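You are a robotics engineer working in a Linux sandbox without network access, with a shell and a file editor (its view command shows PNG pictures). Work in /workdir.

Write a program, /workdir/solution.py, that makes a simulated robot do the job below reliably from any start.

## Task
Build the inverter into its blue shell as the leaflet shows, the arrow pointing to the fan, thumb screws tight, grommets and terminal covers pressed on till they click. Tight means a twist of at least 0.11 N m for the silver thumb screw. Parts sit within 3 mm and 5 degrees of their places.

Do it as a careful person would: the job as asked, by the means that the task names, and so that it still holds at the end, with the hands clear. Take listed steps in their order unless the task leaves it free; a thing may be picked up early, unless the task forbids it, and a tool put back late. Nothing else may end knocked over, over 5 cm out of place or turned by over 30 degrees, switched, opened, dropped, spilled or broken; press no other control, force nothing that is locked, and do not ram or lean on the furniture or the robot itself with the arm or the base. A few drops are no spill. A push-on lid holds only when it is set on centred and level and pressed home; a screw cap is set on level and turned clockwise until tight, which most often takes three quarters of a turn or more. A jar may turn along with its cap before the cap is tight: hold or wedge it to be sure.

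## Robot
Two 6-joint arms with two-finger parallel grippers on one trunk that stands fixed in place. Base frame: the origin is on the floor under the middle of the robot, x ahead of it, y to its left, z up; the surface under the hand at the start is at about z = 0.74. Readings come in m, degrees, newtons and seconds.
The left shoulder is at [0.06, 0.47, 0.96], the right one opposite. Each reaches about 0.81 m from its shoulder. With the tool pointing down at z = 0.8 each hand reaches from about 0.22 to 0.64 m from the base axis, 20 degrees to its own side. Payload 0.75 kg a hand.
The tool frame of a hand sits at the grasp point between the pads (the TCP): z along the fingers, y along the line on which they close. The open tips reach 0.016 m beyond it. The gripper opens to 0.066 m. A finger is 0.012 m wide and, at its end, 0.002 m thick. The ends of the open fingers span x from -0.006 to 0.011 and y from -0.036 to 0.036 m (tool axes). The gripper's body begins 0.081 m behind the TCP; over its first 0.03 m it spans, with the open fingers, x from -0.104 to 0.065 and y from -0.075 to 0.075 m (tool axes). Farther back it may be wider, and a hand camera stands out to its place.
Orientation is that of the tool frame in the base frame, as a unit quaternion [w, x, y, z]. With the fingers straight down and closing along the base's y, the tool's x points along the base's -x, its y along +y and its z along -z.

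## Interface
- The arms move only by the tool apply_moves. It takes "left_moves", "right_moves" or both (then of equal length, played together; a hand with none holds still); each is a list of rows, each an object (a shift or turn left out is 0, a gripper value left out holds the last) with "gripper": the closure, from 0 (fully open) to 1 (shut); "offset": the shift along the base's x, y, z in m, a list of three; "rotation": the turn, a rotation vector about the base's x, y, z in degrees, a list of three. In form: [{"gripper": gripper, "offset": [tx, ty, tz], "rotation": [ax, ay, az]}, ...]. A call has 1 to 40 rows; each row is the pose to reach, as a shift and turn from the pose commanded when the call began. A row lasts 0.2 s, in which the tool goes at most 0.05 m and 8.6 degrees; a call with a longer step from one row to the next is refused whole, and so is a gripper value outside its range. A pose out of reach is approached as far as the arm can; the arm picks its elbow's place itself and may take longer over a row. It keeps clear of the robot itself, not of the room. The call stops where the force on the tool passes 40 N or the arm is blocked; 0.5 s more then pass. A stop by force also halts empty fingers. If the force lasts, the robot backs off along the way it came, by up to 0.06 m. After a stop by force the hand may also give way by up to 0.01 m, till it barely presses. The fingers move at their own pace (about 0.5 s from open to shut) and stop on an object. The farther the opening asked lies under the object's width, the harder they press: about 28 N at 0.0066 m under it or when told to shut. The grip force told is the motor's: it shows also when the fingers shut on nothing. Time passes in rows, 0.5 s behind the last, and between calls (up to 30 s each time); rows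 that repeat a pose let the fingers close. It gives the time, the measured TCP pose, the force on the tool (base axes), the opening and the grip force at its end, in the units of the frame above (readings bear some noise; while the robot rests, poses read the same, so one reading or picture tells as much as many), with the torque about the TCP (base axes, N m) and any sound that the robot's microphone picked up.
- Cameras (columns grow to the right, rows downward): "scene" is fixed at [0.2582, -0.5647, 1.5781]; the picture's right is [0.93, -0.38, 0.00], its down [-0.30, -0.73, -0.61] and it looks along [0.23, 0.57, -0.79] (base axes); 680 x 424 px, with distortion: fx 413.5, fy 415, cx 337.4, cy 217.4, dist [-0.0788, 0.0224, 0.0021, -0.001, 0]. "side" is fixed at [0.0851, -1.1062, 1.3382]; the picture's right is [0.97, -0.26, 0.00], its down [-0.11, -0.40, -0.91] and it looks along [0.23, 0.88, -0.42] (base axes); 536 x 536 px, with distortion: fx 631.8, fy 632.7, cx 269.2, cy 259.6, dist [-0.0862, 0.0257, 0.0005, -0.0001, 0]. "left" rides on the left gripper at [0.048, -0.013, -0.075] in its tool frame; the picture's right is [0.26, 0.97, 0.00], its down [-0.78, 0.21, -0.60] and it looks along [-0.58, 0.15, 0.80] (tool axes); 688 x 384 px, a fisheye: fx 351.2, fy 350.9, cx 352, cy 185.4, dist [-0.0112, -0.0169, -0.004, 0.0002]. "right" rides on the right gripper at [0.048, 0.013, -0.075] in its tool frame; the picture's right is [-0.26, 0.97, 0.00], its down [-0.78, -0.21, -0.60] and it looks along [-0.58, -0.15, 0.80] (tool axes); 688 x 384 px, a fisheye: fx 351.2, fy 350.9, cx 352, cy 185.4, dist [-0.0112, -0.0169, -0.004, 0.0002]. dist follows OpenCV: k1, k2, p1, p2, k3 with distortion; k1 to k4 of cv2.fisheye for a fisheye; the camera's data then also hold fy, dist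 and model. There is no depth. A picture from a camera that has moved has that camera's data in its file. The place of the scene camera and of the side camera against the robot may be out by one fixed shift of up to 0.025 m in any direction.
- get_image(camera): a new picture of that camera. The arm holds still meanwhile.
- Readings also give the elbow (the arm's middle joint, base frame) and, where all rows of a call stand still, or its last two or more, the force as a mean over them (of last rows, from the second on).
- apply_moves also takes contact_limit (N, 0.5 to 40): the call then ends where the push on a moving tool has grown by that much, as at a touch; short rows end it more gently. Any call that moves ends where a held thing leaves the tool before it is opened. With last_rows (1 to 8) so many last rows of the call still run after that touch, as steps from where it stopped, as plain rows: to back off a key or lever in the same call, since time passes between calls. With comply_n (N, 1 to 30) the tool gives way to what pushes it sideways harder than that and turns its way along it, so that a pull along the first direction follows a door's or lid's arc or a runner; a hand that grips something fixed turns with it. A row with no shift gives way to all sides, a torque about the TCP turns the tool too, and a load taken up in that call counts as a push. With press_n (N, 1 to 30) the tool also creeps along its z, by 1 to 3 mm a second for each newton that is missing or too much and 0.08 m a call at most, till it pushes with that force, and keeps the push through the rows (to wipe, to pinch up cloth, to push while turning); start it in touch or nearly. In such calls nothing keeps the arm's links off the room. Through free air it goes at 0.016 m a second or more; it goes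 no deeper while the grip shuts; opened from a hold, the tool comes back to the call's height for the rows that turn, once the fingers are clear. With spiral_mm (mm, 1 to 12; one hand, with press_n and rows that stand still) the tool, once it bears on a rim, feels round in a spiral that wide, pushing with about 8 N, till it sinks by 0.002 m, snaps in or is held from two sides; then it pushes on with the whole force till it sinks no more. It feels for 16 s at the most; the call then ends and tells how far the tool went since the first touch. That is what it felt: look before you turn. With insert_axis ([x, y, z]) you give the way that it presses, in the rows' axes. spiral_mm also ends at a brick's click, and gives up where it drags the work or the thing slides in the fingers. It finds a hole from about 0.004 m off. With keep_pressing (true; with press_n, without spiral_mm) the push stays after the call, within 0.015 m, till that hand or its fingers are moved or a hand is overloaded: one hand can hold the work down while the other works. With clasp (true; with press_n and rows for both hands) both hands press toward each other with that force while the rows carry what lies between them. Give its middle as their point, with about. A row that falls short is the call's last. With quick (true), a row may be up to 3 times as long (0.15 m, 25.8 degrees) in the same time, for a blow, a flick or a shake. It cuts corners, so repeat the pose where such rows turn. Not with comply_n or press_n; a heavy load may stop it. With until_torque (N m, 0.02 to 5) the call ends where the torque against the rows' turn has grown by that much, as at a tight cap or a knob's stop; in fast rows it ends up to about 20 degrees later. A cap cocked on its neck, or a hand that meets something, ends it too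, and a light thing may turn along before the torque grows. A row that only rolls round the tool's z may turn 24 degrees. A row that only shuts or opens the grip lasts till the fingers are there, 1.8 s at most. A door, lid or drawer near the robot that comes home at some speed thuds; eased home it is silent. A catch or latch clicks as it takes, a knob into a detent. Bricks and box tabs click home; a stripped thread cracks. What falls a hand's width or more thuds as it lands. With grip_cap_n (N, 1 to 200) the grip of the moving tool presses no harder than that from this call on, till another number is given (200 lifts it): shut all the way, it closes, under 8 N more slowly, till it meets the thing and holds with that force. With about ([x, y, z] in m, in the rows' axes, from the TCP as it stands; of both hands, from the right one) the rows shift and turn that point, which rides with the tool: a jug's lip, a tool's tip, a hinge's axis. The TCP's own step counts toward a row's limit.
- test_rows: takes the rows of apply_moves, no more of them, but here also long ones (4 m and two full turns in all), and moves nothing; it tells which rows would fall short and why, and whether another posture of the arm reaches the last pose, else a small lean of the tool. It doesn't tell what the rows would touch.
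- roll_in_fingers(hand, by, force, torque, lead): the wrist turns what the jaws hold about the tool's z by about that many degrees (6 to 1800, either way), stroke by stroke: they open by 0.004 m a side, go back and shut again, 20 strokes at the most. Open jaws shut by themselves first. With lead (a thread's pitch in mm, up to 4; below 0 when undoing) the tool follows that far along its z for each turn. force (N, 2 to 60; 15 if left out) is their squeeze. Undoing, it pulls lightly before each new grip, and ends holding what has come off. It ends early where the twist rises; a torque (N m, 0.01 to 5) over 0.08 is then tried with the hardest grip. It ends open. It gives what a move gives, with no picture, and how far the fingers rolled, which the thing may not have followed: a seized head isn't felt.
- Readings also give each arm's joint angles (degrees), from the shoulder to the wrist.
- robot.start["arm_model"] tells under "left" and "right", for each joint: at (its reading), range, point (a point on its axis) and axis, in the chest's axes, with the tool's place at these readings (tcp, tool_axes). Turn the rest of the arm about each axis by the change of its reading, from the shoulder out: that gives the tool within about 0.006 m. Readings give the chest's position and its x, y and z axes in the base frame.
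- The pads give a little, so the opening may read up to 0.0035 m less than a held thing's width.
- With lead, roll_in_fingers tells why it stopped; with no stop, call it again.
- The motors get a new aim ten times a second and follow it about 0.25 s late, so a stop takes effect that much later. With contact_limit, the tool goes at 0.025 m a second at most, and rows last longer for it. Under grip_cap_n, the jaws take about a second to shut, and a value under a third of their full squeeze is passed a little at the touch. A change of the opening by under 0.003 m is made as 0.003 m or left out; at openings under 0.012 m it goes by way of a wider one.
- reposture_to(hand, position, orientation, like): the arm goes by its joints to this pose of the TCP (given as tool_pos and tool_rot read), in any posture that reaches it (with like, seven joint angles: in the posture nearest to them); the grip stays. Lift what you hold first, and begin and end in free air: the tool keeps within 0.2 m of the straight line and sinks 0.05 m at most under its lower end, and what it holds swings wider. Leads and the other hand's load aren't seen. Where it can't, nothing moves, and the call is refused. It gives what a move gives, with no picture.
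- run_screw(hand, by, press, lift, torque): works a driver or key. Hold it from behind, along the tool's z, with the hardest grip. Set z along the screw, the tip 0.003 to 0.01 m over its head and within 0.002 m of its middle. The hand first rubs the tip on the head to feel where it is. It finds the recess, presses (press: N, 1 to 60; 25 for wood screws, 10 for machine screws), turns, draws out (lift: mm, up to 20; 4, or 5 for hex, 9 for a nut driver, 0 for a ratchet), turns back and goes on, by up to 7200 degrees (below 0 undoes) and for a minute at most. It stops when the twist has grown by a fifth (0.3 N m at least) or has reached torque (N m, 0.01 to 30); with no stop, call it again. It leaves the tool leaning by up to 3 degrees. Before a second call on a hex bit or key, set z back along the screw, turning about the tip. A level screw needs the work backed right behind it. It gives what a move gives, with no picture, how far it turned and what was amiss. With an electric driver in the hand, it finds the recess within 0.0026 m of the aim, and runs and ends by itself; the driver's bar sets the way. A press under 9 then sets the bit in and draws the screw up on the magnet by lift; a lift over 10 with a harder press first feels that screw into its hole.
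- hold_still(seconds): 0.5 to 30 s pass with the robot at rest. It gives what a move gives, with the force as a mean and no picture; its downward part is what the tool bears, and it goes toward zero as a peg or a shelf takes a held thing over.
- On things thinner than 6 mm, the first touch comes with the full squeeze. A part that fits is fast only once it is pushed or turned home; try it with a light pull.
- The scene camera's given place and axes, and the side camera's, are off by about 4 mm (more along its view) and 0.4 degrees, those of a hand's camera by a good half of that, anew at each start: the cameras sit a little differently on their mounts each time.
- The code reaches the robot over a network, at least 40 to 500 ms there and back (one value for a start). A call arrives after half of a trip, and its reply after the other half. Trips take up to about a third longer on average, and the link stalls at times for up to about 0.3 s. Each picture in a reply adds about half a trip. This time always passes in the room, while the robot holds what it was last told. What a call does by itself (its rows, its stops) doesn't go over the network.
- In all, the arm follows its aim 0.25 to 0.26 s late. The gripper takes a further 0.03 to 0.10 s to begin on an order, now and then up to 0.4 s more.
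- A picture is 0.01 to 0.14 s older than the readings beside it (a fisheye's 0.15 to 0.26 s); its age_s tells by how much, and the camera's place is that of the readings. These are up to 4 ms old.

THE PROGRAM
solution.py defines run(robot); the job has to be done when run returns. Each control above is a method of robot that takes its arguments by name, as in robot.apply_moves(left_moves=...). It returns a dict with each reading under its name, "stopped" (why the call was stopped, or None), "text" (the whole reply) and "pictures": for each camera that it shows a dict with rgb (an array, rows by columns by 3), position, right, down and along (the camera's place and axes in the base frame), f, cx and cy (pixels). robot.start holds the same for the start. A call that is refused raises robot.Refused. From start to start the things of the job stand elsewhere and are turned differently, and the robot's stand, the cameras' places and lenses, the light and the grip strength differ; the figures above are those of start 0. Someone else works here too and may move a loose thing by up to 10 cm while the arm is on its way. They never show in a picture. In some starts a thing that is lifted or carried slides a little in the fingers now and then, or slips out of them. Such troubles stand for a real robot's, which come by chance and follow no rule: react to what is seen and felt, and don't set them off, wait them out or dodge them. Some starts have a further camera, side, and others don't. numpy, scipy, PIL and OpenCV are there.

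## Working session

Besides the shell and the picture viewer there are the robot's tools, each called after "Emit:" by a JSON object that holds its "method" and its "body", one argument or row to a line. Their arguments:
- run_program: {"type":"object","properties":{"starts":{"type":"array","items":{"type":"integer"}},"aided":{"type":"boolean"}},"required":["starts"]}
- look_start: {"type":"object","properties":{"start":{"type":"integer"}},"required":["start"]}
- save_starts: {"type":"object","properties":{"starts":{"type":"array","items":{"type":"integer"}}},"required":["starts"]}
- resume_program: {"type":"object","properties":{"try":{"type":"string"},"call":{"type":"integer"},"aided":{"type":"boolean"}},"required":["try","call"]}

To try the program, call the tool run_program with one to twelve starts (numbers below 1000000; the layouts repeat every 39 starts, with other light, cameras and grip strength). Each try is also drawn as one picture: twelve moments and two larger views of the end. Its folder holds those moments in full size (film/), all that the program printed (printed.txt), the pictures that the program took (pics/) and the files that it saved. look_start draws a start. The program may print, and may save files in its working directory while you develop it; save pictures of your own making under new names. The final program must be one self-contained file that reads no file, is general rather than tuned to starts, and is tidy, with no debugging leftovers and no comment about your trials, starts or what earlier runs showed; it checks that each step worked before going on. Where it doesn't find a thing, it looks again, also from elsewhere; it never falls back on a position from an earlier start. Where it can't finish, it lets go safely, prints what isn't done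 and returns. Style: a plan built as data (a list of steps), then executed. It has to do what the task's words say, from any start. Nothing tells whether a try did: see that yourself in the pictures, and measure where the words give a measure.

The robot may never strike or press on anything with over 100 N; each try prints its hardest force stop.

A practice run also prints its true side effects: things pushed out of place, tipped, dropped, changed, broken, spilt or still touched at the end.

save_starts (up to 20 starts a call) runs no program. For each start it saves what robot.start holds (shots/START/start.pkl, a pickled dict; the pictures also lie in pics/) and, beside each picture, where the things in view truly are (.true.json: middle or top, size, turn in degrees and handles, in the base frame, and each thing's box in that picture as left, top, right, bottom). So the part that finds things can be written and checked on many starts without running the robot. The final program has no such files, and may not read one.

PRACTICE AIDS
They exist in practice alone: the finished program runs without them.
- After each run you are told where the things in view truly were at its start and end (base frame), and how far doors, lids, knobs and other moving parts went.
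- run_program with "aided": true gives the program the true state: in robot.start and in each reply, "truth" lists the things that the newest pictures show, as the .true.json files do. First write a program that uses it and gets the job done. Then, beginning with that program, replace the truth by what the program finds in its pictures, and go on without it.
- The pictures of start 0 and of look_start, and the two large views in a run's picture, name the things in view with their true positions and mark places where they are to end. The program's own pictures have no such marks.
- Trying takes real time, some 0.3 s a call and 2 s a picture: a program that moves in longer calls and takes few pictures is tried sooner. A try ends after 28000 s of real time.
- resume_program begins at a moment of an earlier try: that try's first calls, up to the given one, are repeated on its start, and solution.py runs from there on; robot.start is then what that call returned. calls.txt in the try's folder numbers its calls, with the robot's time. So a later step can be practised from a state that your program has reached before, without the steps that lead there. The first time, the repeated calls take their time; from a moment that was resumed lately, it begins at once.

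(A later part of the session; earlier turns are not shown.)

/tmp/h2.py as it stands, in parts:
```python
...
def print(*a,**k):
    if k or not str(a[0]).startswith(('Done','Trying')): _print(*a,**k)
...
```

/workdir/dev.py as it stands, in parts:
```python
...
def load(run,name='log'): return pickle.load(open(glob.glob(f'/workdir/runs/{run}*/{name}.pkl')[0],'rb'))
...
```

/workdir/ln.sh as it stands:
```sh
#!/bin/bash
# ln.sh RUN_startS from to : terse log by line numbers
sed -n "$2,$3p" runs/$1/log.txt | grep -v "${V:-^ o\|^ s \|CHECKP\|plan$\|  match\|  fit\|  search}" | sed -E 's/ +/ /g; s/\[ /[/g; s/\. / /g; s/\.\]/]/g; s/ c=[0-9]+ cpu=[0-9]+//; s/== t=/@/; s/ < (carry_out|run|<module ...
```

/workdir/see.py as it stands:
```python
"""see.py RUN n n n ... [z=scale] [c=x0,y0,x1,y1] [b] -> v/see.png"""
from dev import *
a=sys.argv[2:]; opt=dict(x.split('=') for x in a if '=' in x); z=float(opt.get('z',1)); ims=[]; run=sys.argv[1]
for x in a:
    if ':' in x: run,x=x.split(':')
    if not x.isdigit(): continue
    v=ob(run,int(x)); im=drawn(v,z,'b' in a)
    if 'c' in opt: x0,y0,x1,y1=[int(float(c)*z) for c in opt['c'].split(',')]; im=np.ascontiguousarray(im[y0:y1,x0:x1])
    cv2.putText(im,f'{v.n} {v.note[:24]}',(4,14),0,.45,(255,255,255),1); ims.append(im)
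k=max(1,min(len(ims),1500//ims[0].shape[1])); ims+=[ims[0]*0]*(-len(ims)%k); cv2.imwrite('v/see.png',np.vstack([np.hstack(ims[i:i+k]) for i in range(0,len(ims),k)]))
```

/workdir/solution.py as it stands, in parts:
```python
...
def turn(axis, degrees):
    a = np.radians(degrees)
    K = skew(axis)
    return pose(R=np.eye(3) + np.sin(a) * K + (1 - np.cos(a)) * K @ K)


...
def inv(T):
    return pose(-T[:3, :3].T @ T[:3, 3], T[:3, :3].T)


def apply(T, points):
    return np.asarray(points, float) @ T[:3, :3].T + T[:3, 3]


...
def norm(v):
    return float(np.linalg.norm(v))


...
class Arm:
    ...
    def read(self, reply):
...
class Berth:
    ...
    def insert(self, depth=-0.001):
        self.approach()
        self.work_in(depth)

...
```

View /workdir/v/see.png

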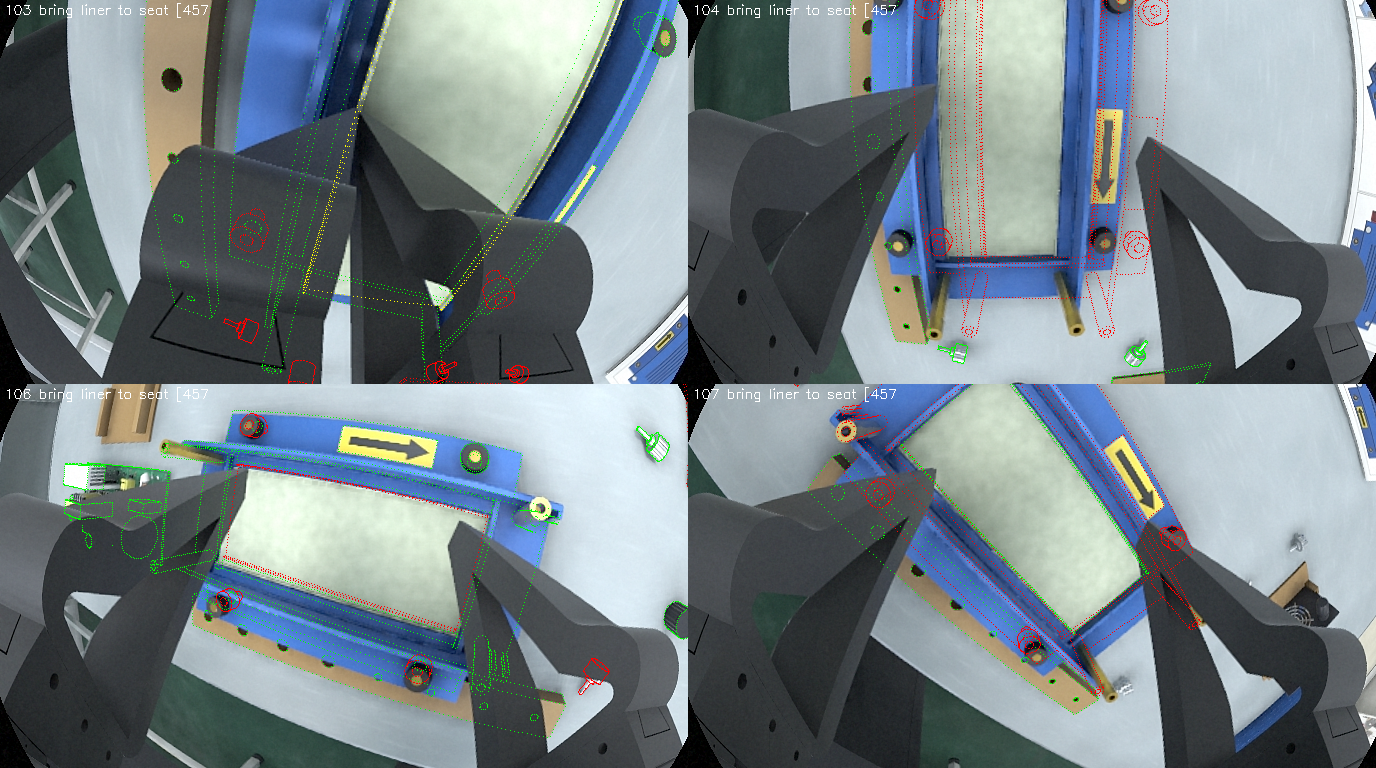

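```bash
cd /workdir && W=190 ./ln.sh 044_start54 128 200 | cut -c1-190; W=190 ./ln.sh 044_start54 245 292
```

```text
@253 take gro0[501 -166 749] y0 t0 right tilt 0 w 15 q [33.7 50 67.9 0.7 63.2 123 ]
 shut 13.0 [0.1 -1.5 0.5 -0.1 0.2 0.2] gro0[501 -166 748] y0 t0 true[499 -168 749] y-122 t0
 inhand 13.0 [0 -0.4 -0.9 0.8 0.1 0 ]
@276 bring gro0 to seat [356.3 -3.7 753.3] q [57.1 54 59.7 0.8 66.4 -9.5]
 touch [0.1 0.3 0.6] gro0[360 -10 764] y156 t1 true[355 -2 790] y34 t1
 entered 0.0084 [0.2 -0.4 7.2 0.2 0.2 -0.4] F [3.1 5.4 -0.3] gap 13.6
 rub 2 from 6.3 [-0.2 0.9 4.5 0.3 0 0.5] F [4.1 5.3 12.3] gap 13.6
 sunk True [0.1 -0.7 4.4 0.3 0.1 0.2] F [4.1 5.3 12.3] gap 13.6
 press 25 2/3:4.3 8/8:3.2 11/11:2.8 19/20:2.1 9/10:2.1 -2/14:2.3 False
@333 poke gro0
 !! 351.0 heard: snap
 press 60 5/8:2.9 12/12:2.3 12/12:0.3 9/9:0.3 -0/2:1.9 True
 result gro0 True [-0.1 0.4 0.1 -0.6 0 0 ] TO[-0.2 -1.5 1.8] y-31 t4
@359 take low[443 22 770] y-24 t0 right tilt 30 w 3 q [63.5 59 55.1 -32.1 69.4 -80 ]
 shut 3.6 [-0.7 -0.2 -0.5 -0.4 0.2 -0.5] low[443 22 770] y-24 t0 true[443 21 769] y-25 t0
 inhand 3.5 [1.2 -2 -2.2 -4.4 -0.9 -1.2]
@381 bring low to bench [400 20 740] q [41.2 63.2 46.6 32 65.2 103.1]
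 !! 383.4 stopped in row 4 (right hand)
 TROUBLE ('the right hand was stopped in row 4 (right hand)',) @ play < steer < go < travel < approach < insert < put_down < shift_part
 entered 0.0 [0.7 -2.6 1.8 -0.2 0 -0.2] F [-2.3 -2.4 -2.8] gap 3.2
 sunk True [1.6 -3.6 1.7 -0.6 -0.3 -0.4] F [11.2 7.8 -2.2] gap 3.1
 result low True [2.5 -4.4 0.1 0.1 0 -0.3] true[403 22 769] y105 t0
@409 take gro1[260 138 748] y0 t0 left tilt 0 w 15 q [59 28.6 111.5 1.2 39.1 -29.2]
 shut 13.0 [-0.5 -0.6 -0.5 0.3 0.2 0.3] gro1[260 138 749] y0 t0 true[260 137 749] y-95 t0
 inhand 12.9 [0 1 0.3 -1.5 0 0 ]
@435 bring gro1 to seat [327.4 75.6 753 ] q [54.4 41.1 86.7 3.3 52.7 69.8]
 touch [0.2 -0.7 -1.8] gro1[325 83 764] y105 t0 true[325 74 787] y9 t3
 entered 0.0084 [1 -0.3 6.2 0.7 -0.9 0.6] F [0.9 -3.1 -1.9] gap 13.4
 sunk True [0.7 -0.1 5.9 -0.1 0.2 -0.1] F [-0.8 1.9 0.1] gap 13.4
 press 25 4/4:5.7 10/10:3.6 16/17:2.2 22/22:1.6 13/14:1.7 0/9:2.5 False
@473 poke gro1
 TROUBLE ('the grommet is not where it was',) @ sight < poke < press_home
 located low[400 28 770] y104 t0 -> low[400 28 770] y104 t0 true[400 27 769] y104 t0
 result gro3 True [-0.2 -0.6 -0.1 0.5 -0.2 0 ] TO[-0.4 -0.1 1.8] y14 t5
 located low[400 29 770] y105 t0 -> low[400 30 770] y105 t0 true[399 29 769] y105 t0
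@628 take gro1[325 83 756] y0 t8 left tilt 0 w 15 q [59.5 38.9 90 -8.7 52.4 -97.6]
 shut 13.4 [-0.1 0.7 -0.4 0 0.1 -0.1] gro1[323 82 754] y-75 t7 true[322 81 754] y4 t4
 inhand 13.4 [-0.1 0.3 -0.2 -0.3 0 0 ]
@647 bring gro1 to seat [323.1 81.9 753 ] q [56.5 38.6 91.5 -0.2 48.9 -106 ]
 TROUBLE ('the case is not where it was',) @ approach < push_on
@649 put back gro1 [0 0.1 -0.5 -0.6 0.1 0 ]
@649 bring gro1 to bench [275 150 752.7] q [56.6 28.7 111.5 0.1 40.1 -30.7]
 entered 0.0 [1.3 -4.8 10.1 -1.2 -0.6 -0.7] F [-2.1 1.2 8.2] gap 13.4
 sunk False [0.9 -2.8 10.9 -0.5 -0.3 0.2] F [1.7 -2.4 1.3] gap 13.4
 entered 0.0 [-0.5 -2.4 10.2 -0.6 -0.2 0.3] F [1.7 -4.4 6.1] gap 13.4
 sunk False [-0.2 -2.2 10.5 -0.5 -0.2 -0.2] F [0.6 -0.9 5.3] gap 13.4
 entered 0.0 [0 -0.3 10.3 -0.4 -0.2 0.2] F [-2.1 2 8.9] gap 13.4
 sunk False [0.3 -0.3 10.4 -0.2 -0.1 0 ] F [0.3 -2 6.5] gap 13.4
 entered 0.0 [0.3 -1.2 10.5 -0.2 -0.3 0 ] F [0.4 -1.8 8 ] gap 13.4
 sunk False [0.1 -1.3 10.7 -0.4 -0.2 -0.2] F [-0.1 1.1 4 ] gap 13.4
 entered 0.0 [0.6 -3.4 10.4 -0.7 -0.4 0 ] F [-1.5 2.4 6.2] gap 13.4
 sunk False [0.6 -3.1 10.8 -0.5 -0.3 -0.3] F [-2.2 3 3.9] gap 13.4
 entered 0.0 [0.9 0.2 9.9 3.8 0 0.1] F [-1.3 3 7.7] gap 13.4
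 sunk False [1.2 0.2 10.5 0 -0.1 0 ] F [-0.1 -2 7.5] gap 13.4
 TROUBLE ('the grommet does not go in',) @ work_in < insert < put_down < put_back < clear_away
@707 bring gro1 to bench [324.5 82.7 760.2] q [65.1 38.2 94.1 -26.4 49.2 -79.9]
```

```bash
cd /workdir && for k in gro red blk scr pad liner board fan out up; do echo -n "$k: "; grep -h "^FINAL $k" runs/04[04]*/log.txt | awk '{print $NF}' | sort -V | uniq -c | tr -s ' \n' ' '; echo; done; grep -h "^FINAL pad\|^FINAL liner" runs/044*/log.txt | cut -c7-60 | sed 's/  */ /g' | paste - - ; python - <<'E'
import pickle
d=pickle.load(open('/workdir/runs/044_start66/o300.pkl','rb'))
for t in d['truth']:
    if 'grommet' in t['name'] or 'pad' in t['name']: print(t)
E
```

```text
gro:  62 t0 
red:  1 t0 10 t88 1 t90 
blk:  10 t88 1 t90 
scr:  54 t0 
pad:  6 t0 1 t2 1 t4 3 t5 1 t176 1 t177 2 t180 
liner:  14 t0 
board:  16 t0 
fan:  15 t88 1 t90 
out:  14 t88 
up:  15 t0 
liner TRUEOFF[0. 1. 0.5] y0 t0	pad TRUEOFF[ -6. -15.8 0.8] y0 t5
liner TRUEOFF[ 1. -1. 0.5] y0 t0	pad TRUEOFF[-0.5 -0.4 1.8] y0 t0
liner TRUEOFF[0. 0. 0.5] y1 t0	pad TRUEOFF[ -2.3 -15. 0.8] y0 t5
liner TRUEOFF[-1. 0.2 0.5] y0 t0	liner TRUEOFF[0. 0. 0.5] y0 t0
pad TRUEOFF[-1.7 -0.7 1.8] y1 t0	pad TRUEOFF[ 0.4 -0.7 1.8] y1 t0
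liner TRUEOFF[-0.9 0.5 0.5] y0 t0	pad TRUEOFF[ -2. -15.4 0.8] y0 t5
pad TRUEOFF[ -4.1 -11.1 1.8] y2 t0	liner TRUEOFF[-1.2 0.7 0.5] y0 t0
pad TRUEOFF[ -1.5 -15.4 0.8] y0 t176	
{'name': 'pink thermal pad', 'centre': [0.353, -0.091, 0.797], 'size': [0.06, 0.02, 0.003], 'yaw': 102.0, 'tilt': 0, 'foot_top_z': [0.795, 0.798]}
{'name': 'black rubber grommet', 'centre': [0.332, -0.143, 0.75], 'size': [0.015, 0.015, 0.017], 'yaw': 89.0, 'tilt': 0, 'foot_top_z': [0.741, 0.759]}
{'name': 'black rubber grommet', 'centre': [0.424, 0.018, 0.75], 'size': [0.015, 0.015, 0.017], 'yaw': -98.0, 'tilt': 0, 'foot_top_z': [0.742, 0.759]}
{'name': 'black rubber grommet', 'centre': [0.304, -0.006, 0.75], 'size': [0.015, 0.015, 0.017], 'yaw': -87.0, 'tilt': 0, 'foot_top_z': [0.741, 0.759]}
{'name': 'black rubber grommet', 'centre': [0.451, -0.119, 0.75], 'size': [0.015, 0.015, 0.017], 'yaw': 163.0, 'tilt': 0, 'foot_top_z': [0.742, 0.759]}
```

```bash
cd /workdir && cat > /tmp/padt.py <<'E'
import pickle,glob,sys,re
import numpy as np
sys.path.insert(0,'/workdir')
from solution import *
for D in sorted(glob.glob('runs/04[04]_*')):
    L=open(D+'/log.txt').read()
    if 'FINAL pad' not in L: continue
    last=None; out=[]; started=False
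    for f in sorted(glob.glob(D+'/o*.pkl')):
        d=pickle.load(open(f,'rb')); tr={t['name']:t for t in d['truth']}
        started|='bring pad to seat' in d['note']
        p,l=tr.get('pink thermal pad'),tr.get('blue lower shell')
        if not(started and p and l): continue
        o=(apply(turn(Z,-l['yaw']),np.subtract(p['centre'],l['centre']))*1e3)[:2]-(-22,29.8)
        if 'pad' in d['note']: continue
        if last is None or norm(o-last)>2.5: out.append(f"o{f[-7:-4]}({prev if last is not None else ''}) {d['note'][:14]} {o.round().astype(int)} t{p['tilt']}"); last=o
        prev=f[-7:-4]+' '+d['note'][:14]
    print(D[5:],' | '.join(out))
E
python /tmp/padt.py
```

```text
040_start12 o171() take fan[ 472. [-2 -1] t0 | o181(180 take low[374. ) take low[374.  [ 7 -3] t0 | o184(183 take low[374. ) seek low [ 8 -8] t0 | o239(238 bring up to se) bring up to se [  7 -11] t0
040_start14 o158() take fan[ 514. [0 0] t180 | o168(167 take low[421. ) take low[421.  [ 7 -5] t180 | o188(187 bring up to se) bring up to se [ 5 -6] t180
040_start21 o153() take fan[468.  [ 0 -1] t0 | o179(178 take low[441. ) take low[441.  [  0 -10] t0 | o180(179 take low[441. ) take low[441.  [ -3 -16] t24
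040_start25 o128() take fan[ 569. [0 1] t0 | o148(147 take low[510. ) take low[510.  [-2 -1] t0 | o291(290 take low[516. ) take low[516.  [ 0 -3] t0
040_start33 o141() take fan[ 466. [0 1] t0
040_start37 o158() take fan[572.  [2 1] t177 | o183(182 take low[515. ) take low[515.  [ 3 -4] t177 | o190(189 take low[468. ) take low[468.  [  2 -10] t180 | o285(284 take low[487. ) take low[487.  [  2 -15] t154 | o310(309 take low[471. ) take low[471.  [  0 -17] t156
040_start7 o145() take fan[ 465. [ 0 -1] t180 | o164(163 bring out to s) bring out to s [ 1 -4] t180
044_start49 o200() take fan[ 618. [0 1] t0 | o219(218 take low[551. ) take low[551.  [-5 -5] t0 | o221(220 take low[551. ) take low[551.  [ -7 -16] t24
044_start56 o242() take low[551.  [0 2] t0 | o259(258 take low[560. ) take low[560.  [2 0] t0 | o366(365 bring scr3 to ) bring scr3 to  [-1 -1] t0
044_start60 o132() take fan[ 462. [2 0] t0 | o152(151 take low[451. ) take low[451.  [ 2 -8] t0 | o154(153 take low[451. ) take low[451.  [ -2 -15] t24
044_start66 o153() take fan[ 469. [-2 -1] t0
044_start70 o226() take fan[ 519. [-1  0] t0
044_start73 o221() take fan[ 573. [0 0] t0 | o231(230 take low[504. ) take low[504.  [-3 -3] t0 | o233(232 take low[504. ) take low[504.  [-1 -6] t0 | o236(235 take low[514. ) take low[514.  [-3 -9] t0 | o237(236 take low[514. ) take low[514.  [ -1 -15] t24
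044_start75 o152() take fan[516.  [1 1] t0 | o177(176 take low[477. ) take low[477.  [-5 -9] t0 | o282(281 take low[425. ) take low[425.  [ -3 -11] t0
044_start76 o129() take fan[571.  [0 1] t180 | o146(145 take low[520. ) take low[520.  [ -1 -10] t180 | o147(146 take low[520. ) take low[520.  [  1 -15] t156 | o149(148 take low[520. ) take low[520.  [ -2 -17] t156
```

```bash
cd /workdir && cat > /tmp/padt2.py <<'E'
import pickle,glob,sys,re
import numpy as np
sys.path.insert(0,'/workdir')
from solution import *
for D,a,b in (('044_start60',147,156),('044_start49',215,222),('044_start73',227,238),('044_start76',141,150),('044_start66',158,172),('044_start56',239,262)):
    print(D)
    for k in range(a,b+1):
        d=pickle.load(open(f'runs/{D}/o{k:03d}.pkl','rb')); tr={t['name']:t for t in d['truth']}
        p,l,bo=tr.get('pink thermal pad'),tr.get('blue lower shell'),tr.get('tested circuit board')
        if not(p and l and bo and 'take low' in d['note']): continue
        f=lambda p:(apply(turn(Z,-l['yaw']),np.subtract(p['centre'],l['centre']))*1e3).round().astype(int)
        C=[T for n,T in d['things'] if n=='lower shell'][0]; g=inv(C)@d['tool']
        print(' ',k,f"t{d['time']:.0f}",'case',(np.array(l['centre'])*1e3).astype(int),l['yaw'],'t',l['tilt'],'board',f(bo),bo['tilt'],'pad',f(p)[:2]-(-22,30),p['tilt'],'tool',(g[:3,3]*1e3).round().astype(int),'dir',g[:3,2].round(1),f"gap{d['gap']:.0f}")
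E
python /tmp/padt2.py | sed 's/  */ /g'
```

```text
044_start60
 150 t1021 case [458 59 769] -29.0 t 0 board [1 0 2] 0 pad [3 1] 0 tool [-23 -44 70] dir [-0. -0. -1.] gap15
 151 t1025 case [458 59 769] -29.0 t 0 board [1 0 2] 0 pad [3 1] 0 tool [-24 -43 44] dir [-0. 0. -1.] gap15
 152 t1036 case [463 91 769] -53.0 t 0 board [-1 0 2] 0 pad [ 2 -9] 0 tool [-24 -45 32] dir [ 0. 0. -1.] gap3
 153 t1043 case [463 82 769] -85.0 t 0 board [-1 1 2] 0 pad [ 0 -9] 0 tool [-24 -44 32] dir [ 0. 0. -1.] gap7
 154 t1050 case [470 69 769] -130.0 t 0 board [-1 1 2] 0 pad [ -2 -15] 24 tool [-24 -44 31] dir [ 0. 0. -1.] gap7
 155 t1054 case [454 59 769] -140.0 t 0 board [-1 1 2] 0 pad [ -2 -15] 24 tool [-25 -44 32] dir [ 0. 0. -1.] gap5
 156 t1062 case [455 58 769] -141.0 t 0 board [-1 1 2] 0 pad [ -3 -16] 24 tool [ -8 -7 187] dir [-0.3 0.2 -0.9] gap66
044_start49
 217 t1674 case [553 101 769] 0.0 t 0 board [-1 0 2] 0 pad [-1 1] 0 tool [-40 -44 73] dir [ 0.4 -0. -0.9] gap16
 218 t1678 case [553 101 769] 0.0 t 0 board [-1 0 2] 0 pad [-1 1] 0 tool [-32 -45 49] dir [ 0.4 0. -0.9] gap16
 219 t1690 case [549 68 769] -14.0 t 0 board [-1 0 2] 0 pad [-5 -5] 0 tool [-25 -43 36] dir [ 0.4 -0.1 -0.9] gap6
 220 t1698 case [553 42 769] -54.0 t 0 board [1 1 2] 0 pad [-5 -7] 0 tool [-25 -42 41] dir [ 0.3 -0.1 -0.9] gap10
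 221 t1704 case [524 3 769] -69.0 t 0 board [0 1 2] 0 pad [ -7 -16] 24 tool [-24 -41 44] dir [ 0.3 -0.1 -0.9] gap10
 222 t1724 case [524 3 769] -69.0 t 0 board [0 1 2] 0 pad [ -7 -16] 24 tool [ 16 -23 193] dir [-0.5 0.1 -0.9] gap66
044_start73
 229 t1636 case [500 108 769] 15.0 t 0 board [1 0 2] 0 pad [0 1] 0 tool [-40 -45 72] dir [ 0.4 0. -0.9] gap15
 230 t1639 case [500 108 769] 15.0 t 0 board [1 0 2] 0 pad [0 1] 0 tool [-30 -45 50] dir [ 0.4 0. -0.9] gap15
 231 t1650 case [498 86 769] 4.0 t 0 board [0 0 2] 0 pad [-3 -3] 0 tool [-25 -44 35] dir [ 0.4 -0. -0.9] gap7
 232 t1657 case [506 40 769] -32.0 t 0 board [0 1 2] 0 pad [-2 -4] 0 tool [-24 -43 38] dir [ 0.4 -0.1 -0.9] gap10
 233 t1677 case [510 43 769] -43.0 t 0 board [1 1 2] 0 pad [-1 -7] 0 tool [-21 -5 188] dir [ 0.3 0.4 -0.9] gap66
 234 t1686 case [510 43 769] -43.0 t 0 board [1 1 2] 0 pad [-1 -7] 0 tool [-39 -44 72] dir [ 0.4 0. -0.9] gap15
 235 t1689 case [510 43 769] -43.0 t 0 board [1 1 2] 0 pad [-1 -7] 0 tool [-29 -45 49] dir [ 0.4 -0. -0.9] gap15
 236 t1699 case [506 21 769] -52.0 t 0 board [-1 1 2] 0 pad [ -3 -10] 0 tool [-24 -43 35] dir [ 0.4 -0. -0.9] gap8
 237 t1705 case [495 29 769] -74.0 t 0 board [1 1 2] 0 pad [ -1 -15] 24 tool [-24 -43 38] dir [ 0.4 -0. -0.9] gap10
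 238 t1709 case [491 23 769] -78.0 t 0 board [-1 0 2] 0 pad [ -3 -17] 24 tool [-24 -42 38] dir [ 0.4 -0.1 -0.9] gap9
044_start76
 144 t987 case [518 106 769] -14.0 t 0 board [0 0 2] 0 pad [0 2] 180 tool [-40 -45 72] dir [ 0.4 0. -0.9] gap15
 145 t990 case [518 106 769] -14.0 t 0 board [0 0 2] 0 pad [0 2] 180 tool [-30 -44 48] dir [ 0.4 -0. -0.9] gap15
 146 t1000 case [515 132 769] -36.0 t 0 board [-1 -1 2] 0 pad [ -1 -11] 180 tool [-26 -44 34] dir [ 0.4 -0.1 -0.9] gap4
 147 t1007 case [499 147 769] -69.0 t 0 board [1 1 2] 0 pad [ 1 -15] 156 tool [-26 -43 36] dir [ 0.4 -0.1 -0.9] gap9
 148 t1012 case [461 112 769] -82.0 t 0 board [0 0 2] 0 pad [ -1 -16] 156 tool [-24 -43 36] dir [ 0.4 -0.1 -0.9] gap5
 149 t1015 case [463 109 769] -85.0 t 0 board [-1 -1 2] 0 pad [ -2 -17] 156 tool [-23 -43 36] dir [ 0.3 -0.2 -0.9] gap6
 150 t1024 case [463 109 769] -85.0 t 0 board [0 1 2] 0 pad [ -1 -15] 156 tool [ -9 1 192] dir [-0.1 0.3 -0.9] gap66
044_start66
 161 t1141 case [363 12 769] 91.0 t 0 board [-1 0 2] 0 pad [-2 -1] 0 tool [-32 -43 75] dir [-0. 0. -1.] gap15
 162 t1145 case [363 12 769] 91.0 t 0 board [-1 0 2] 0 pad [-2 -1] 0 tool [-32 -45 47] dir [-0. 0. -1.] gap15
 163 t1153 case [396 -55 770] 104.0 t 0 board [0 0 1] 0 pad [-2 0] 0 tool [-31 -45 34] dir [ 0. -0. -1.] gap3
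 164 t1157 case [389 -53 769] 106.0 t 0 board [ 0 -1 2] 0 pad [-2 -1] 0 tool [-31 -45 34] dir [ 0. -0. -1.] gap3
 165 t1164 case [389 -53 769] 106.0 t 0 board [ 0 -1 2] 0 pad [-2 -1] 0 tool [ 16 -1 192] dir [ 0.3 -0.1 -0.9] gap66
044_start56
 242 t1548 case [555 145 769] 0.0 t 0 board [-1 1 2] 0 pad [0 2] 0 tool [-41 -45 71] dir [ 0.4 0. -0.9] gap15
 243 t1551 case [555 145 769] 0.0 t 0 board [-1 1 2] 0 pad [0 2] 0 tool [-29 -44 48] dir [ 0.4 -0. -0.9] gap15
 244 t1562 case [571 88 769] -25.0 t 0 board [-1 0 2] 0 pad [0 1] 0 tool [-26 -44 35] dir [ 0.4 -0. -0.9] gap3
 245 t1566 case [564 45 769] -31.0 t 0 board [-1 1 2] 0 pad [0 1] 0 tool [-26 -44 35] dir [ 0.4 -0. -0.9] gap3
 246 t1576 case [564 45 769] -31.0 t 0 board [-1 1 2] 0 pad [-1 2] 0 tool [-26 -5 193] dir [ 0.5 -0.2 -0.9] gap66
 255 t1654 case [564 44 769] -30.0 t 0 board [-1 1 2] 0 pad [0 2] 0 tool [-37 -43 74] dir [ 0.4 0. -0.9] gap15
 256 t1657 case [564 44 769] -30.0 t 0 board [-1 1 2] 0 pad [0 2] 0 tool [-30 -42 49] dir [ 0.4 -0. -0.9] gap15
 257 t1667 case [557 35 769] -72.0 t 0 board [1 0 2] 0 pad [1 0] 0 tool [-26 -44 35] dir [ 0.4 -0. -0.9] gap3
 258 t1672 case [516 -14 769] -89.0 t 0 board [1 0 2] 0 pad [2 0] 0 tool [-26 -44 35] dir [ 0.4 -0. -0.9] gap3
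 259 t1681 case [517 -14 769] -89.0 t 0 board [ 1 -1 2] 0 pad [ 2 -1] 0 tool [-17 -26 193] dir [ 0.2 0.5 -0.8] gap66
```

```bash
cd /workdir && W=150 V="CHECKP\|plan$" ./ln.sh 044_start60 428 456; W=150 ./ln.sh 044_start60 468 490; echo; W=150 V="CHECKP\|plan$" ./ln.sh 044_start68 616 640
```

```text
 o153 l strip:0.63/0.7 scr3:0.70/0.7 | low:0.13(157) board:0.11(277) pad:0.05(40) gro1:0.00(32)
 o154 l strip:0.77/0.3 rack:0.67/0.6 out:0.84/0.7 | low:0.09(179) board:0.00(222) pad:0.00(40) scr2:0.38(47) gro1:0.16(44)
 o155 l low:0.49/1.9 strip:0.73/0.0 rack:0.76/0.3 out:0.69/0.5 | board:0.05(200) pad:0.00(45) scr2:0.00(50) gro1:0.00(34)
 o156 l low:0.83/6.2 strip:0.70/1.2 board:0.44/6.3 rack:0.83/1.4 fan:0.36/4.4 gro0:0.63/11.1 gro1:0.79/7.9 gro2:0.86/8.1 gro3:0.89/1.8 | up:0.14(177) 
 located low[443 57 769] y-144 t0 -> low[448 56 770] y-141 t0 true[455 58 769] y-141 t0
 slid low[448 56 770] y-141 t0 true[455 58 769] y-141 t0
@1062 take out[461 -176 771] y0 t0 right tilt 10 w 24.1 q [32.2 47.7 68.2 8.6 72.5 32.6]
 o157 r low:0.98/3.0 rack:0.43/2.2 | out:0.02(320) red:0.02(93) blk:0.02(91)
 TROUBLE ('the outlet end is not where it was',) @ sight < close_in < pick < fetch
 o158 l low:0.79/1.0 strip:0.65/0.8 board:0.38/1.1 rack:0.84/0.7 scr3:0.49/0.7 gro0:0.74/1.1 gro1:0.80/1.2 gro2:0.89/0.9 gro3:0.93/1.0 | up:0.26(171) 
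 located low[448 56 770] y-141 t0 -> low[448 56 770] y-141 t0 true[455 58 769] y-141 t0
@1082 seek out
 o159 r up:0.41/1.9 rack:0.46/2.2 | low:0.00(45) blk:0.04(94)
 search outlet end 0.72/1207@0.464,-0.176
@1092 inspect outlet end [463.9 -169.3 770.5] 0.0
 o160 r low:0.93/3.3 up:0.48/0.8 | rack:0.39(122) red:0.15(54) blk:0.04(92)
 match outlet end 0.8
 fit [0.79] []
 -> out[464 -170 774] y0 t3 true[470 -170 770] y0 t87
 sought out[464 -170 774] y0 t3 true[470 -170 770] y0 t87
@1095 take out[464 -170 774] y0 t3 right tilt 0 w 24.1 q [35.7 42.9 76.1 1.9 63.5 -141.6]
 o161 r low:0.83/4.5 up:0.61/1.9 board:0.27/4.5 gro0:0.77/3.7 | out:0.07(328) rack:0.33(88) pad:0.34(70)
 TROUBLE ('the outlet end is not where it was',) @ sight < close_in < pick < fetch
 o162 l low:0.79/1.8 strip:0.66/0.8 board:0.37/1.7 rack:0.83/0.9 scr3:0.54/0.5 gro0:0.82/1.7 gro1:0.83/1.8 gro2:0.90/1.8 gro3:0.92/1.8 | up:0.27(171) 
 located low[450 57 770] y-141 t0 -> low[448 57 770] y-141 t0 true[455 58 769] y-141 t0
@1129 take out[463 -176 771] y0 t3 right tilt -10 w 24.1 q [37.6 38.9 85.2 -7.1 51.4 46 ]
 shut 23.8 [0.5 0.2 -0.3 0.3 -0.2 0.2] out[464 -176 771] y0 t4 true[470 -170 770] y0 t87
 inhand 23.8 [2 0.3 0.7 0.5 -0.3 -0.3]
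@1148 bring out to seat [356.1 -18.4 744.3] q [58.2 54.6 54.2 -6.3 76.1 114.2]
 entered 0.0266 [-1.7 8.9 47 4.8 2.7 1.1] F [-7.1 -14.8 -0.8] gap 23.8
 rub 2 from 47.4 [4.5 1.2 42 0 -0.8 -0.1] F [4.3 2.5 7.5] gap 23.8
 rub 3.5 from 40.5 [9.3 -2.4 26.6 -1 -1.4 -0.6] F [3.1 0.4 2.6] gap 23.8
 TROUBLE ("a place is out of the right arm's reach",) @ reach < line < glide < sink < work_in < insert < slide_in
@1177 put back out [-17.4 -0.3 1.2 0.2 27.8 -1.6]
@1177 bring out to bench [462.8 -184.5 743.7] q [46 33.3 104.9 -59.9 32.6 97.8]

 o218 l low:0.68/0.6 strip:1.00/0.3 up:0.68/0.9 board:0.31/0.6 rack:0.77/1.0 out:0.43/0.9 scr3:0.62/0.6 gro1:0.79/0.7 gro2:0.90/0.6 | pad:0.39(152) re
 o219 l pad:0.59/2.4 low:0.83/1.3 strip:0.99/1.5 rack:0.55/1.7 gro0:0.88/1.4 gro1:0.91/1.6 gro2:0.88/1.4 gro3:0.82/1.4 | board:0.19(645) out:0.23(239)
 result pad True [1.2 -1.7 0 0.2 0 0.2] TO[-2 0.4 1.8] y0 t0
STEP thermal pad 1588
@1588 take fan[250 -332 769] y-89 t19 right tilt 30 w 16.6 q [42.7 28.8 118.1 -8.9 70.1 -40.9]
 o220 r blk:0.65/0.5 | fan:0.03(193)
 TROUBLE ('the fan end is not where it was',) @ sight < close_in < pick < fetch
 o221 l low:0.76/0.6 strip:1.00/0.6 rack:1.00/0.6 scr0:0.73/0.6 gro0:0.84/0.6 gro1:0.88/0.6 | board:0.19(623) pad:0.16(106) gro2:0.00(17)
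 located low[492 101 770] y106 t0 -> low[492 101 770] y106 t0 true[491 95 769] y105 t0
@1607 seek fan
 o222 r up:0.93/1.5 blk:0.73/1.4 | 
 search fan end 0.47/568@0.270,-0.317
@1615 inspect fan end [265.3 -316.9 770.5] 0.0
 o223 r up:0.94/0.2 blk:0.54/0.3 | 
 match fan end 0.57
 fit [] [0.05]
 o224 r up:1.00/0.3 blk:0.88/0.6 | 
 match fan end 0.49
 fit [] [0.19]
 -> fan lost true[570 -99 771] y180 t88
 search fan end 
 o225 r up:1.00/0.3 blk:0.88/0.4 | 
```

```bash
cd /workdir && python see.py 044_start60 157 161 166 168 z=1.0 2>&1 | tail -3; W=220 V="CHECKP\|plan$" ./ln.sh 044_start60 468 490 | grep "^ o\| s n"; grep -n "search fan\|search out\|search rack\|surveyed" runs/044_start68/log.txt | cut -c1-300 | head -12
```

```text
 o165 r out:0.74/1.5 low:0.90/5.6 | rack:0.19(77) red:0.00(93) blk:0.03(69) gro1:0.11(75)
 o166 r out:0.61/0.3 low:0.87/1.8 | rack:0.18(61) red:0.00(93) blk:0.00(58)
 s n=1 left=0.62 [0.6 0.3 -0.4 0.3 -0.2 0.2]
 o167 r out:0.72/1.5 low:0.94/0.4 | rack:0.32(50) red:0.00(93) blk:0.00(22)
 o168 r out:0.63/0.0 low:0.42/1.5 scr2:0.49/1.6 | up:0.34(221) board:0.25(379) rack:0.26(68) fan:0.18(34) pad:0.00(112) gro0:0.00(17)
 o169 r out:0.56/2.1 rack:0.47/2.2 | low:0.39(82) up:0.28(211) board:0.24(365) pad:0.00(85) scr2:0.29(103)
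 s n=1 left=12.87 [-1.1 9 17.9 4.6 2.5 1.2]
 o170 r out:0.48/0.1 low:0.42/0.7 scr2:0.57/1.0 | up:0.04(337) board:0.17(269) rack:0.23(44) fan:0.12(33) pad:0.00(112) gro0:0.00(20)
 s n=0 left=12.70 [-2.1 9.4 17.7 4.7 2.7 1.1]
 o171 r out:0.58/4.8 low:0.56/1.0 scr2:0.72/1.0 | up:0.24(354) board:0.14(323) rack:0.32(53) pad:0.00(112) gro0:0.00(29)
 o172 r out:0.47/2.2 low:0.44/7.6 rack:0.43/0.9 fan:0.71/13.4 | gro1:0.37(93)
 o173 r out:0.47/0.0 low:0.80/1.6 | rack:0.33(60) red:0.00(93) gro1:0.05(93)
26:  search fan end 0.36/2006@0.567,-0.162 0.05/232@0.384,0.480
28:  search outlet end 0.36/1042@0.575,-0.089 0.11/497@0.387,0.474
30:  search rack 0.58/4467@0.572,-0.128
50:  search fan end 0.38/2024@0.567,-0.162 0.34/711@0.275,-0.306
129:== t=196 c=90 cpu=34 surveyed low[514. 105. 770.] y172 t0 up[ 409. -154.  761.] y94 t0 liner[522. 401. 760.] y91 t0 board[409. 447. 765.] y-86 t0 fan[ 250. -332.  769.] y-89 t19 out[ 578. -101.  770.] y-171 t2 rack[ 574. -129.  748.] y1 t0 stand[552. 402. 748.] y-89 t0 strip[361. 124. 747.] y91 
630:  search fan end 0.47/568@0.270,-0.317
639:  search fan end 
641:  search fan end 0.48/861@0.270,-0.312 0.47/790@0.270,-0.260
656:  search fan end 
658:  search fan end 0.34/995@0.560,-0.152
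665:  search fan end 0.33/987@0.560,-0.152
671:  search fan end 0.37/1839@0.567,-0.156 -0.07/-87@0.593,-0.066
```

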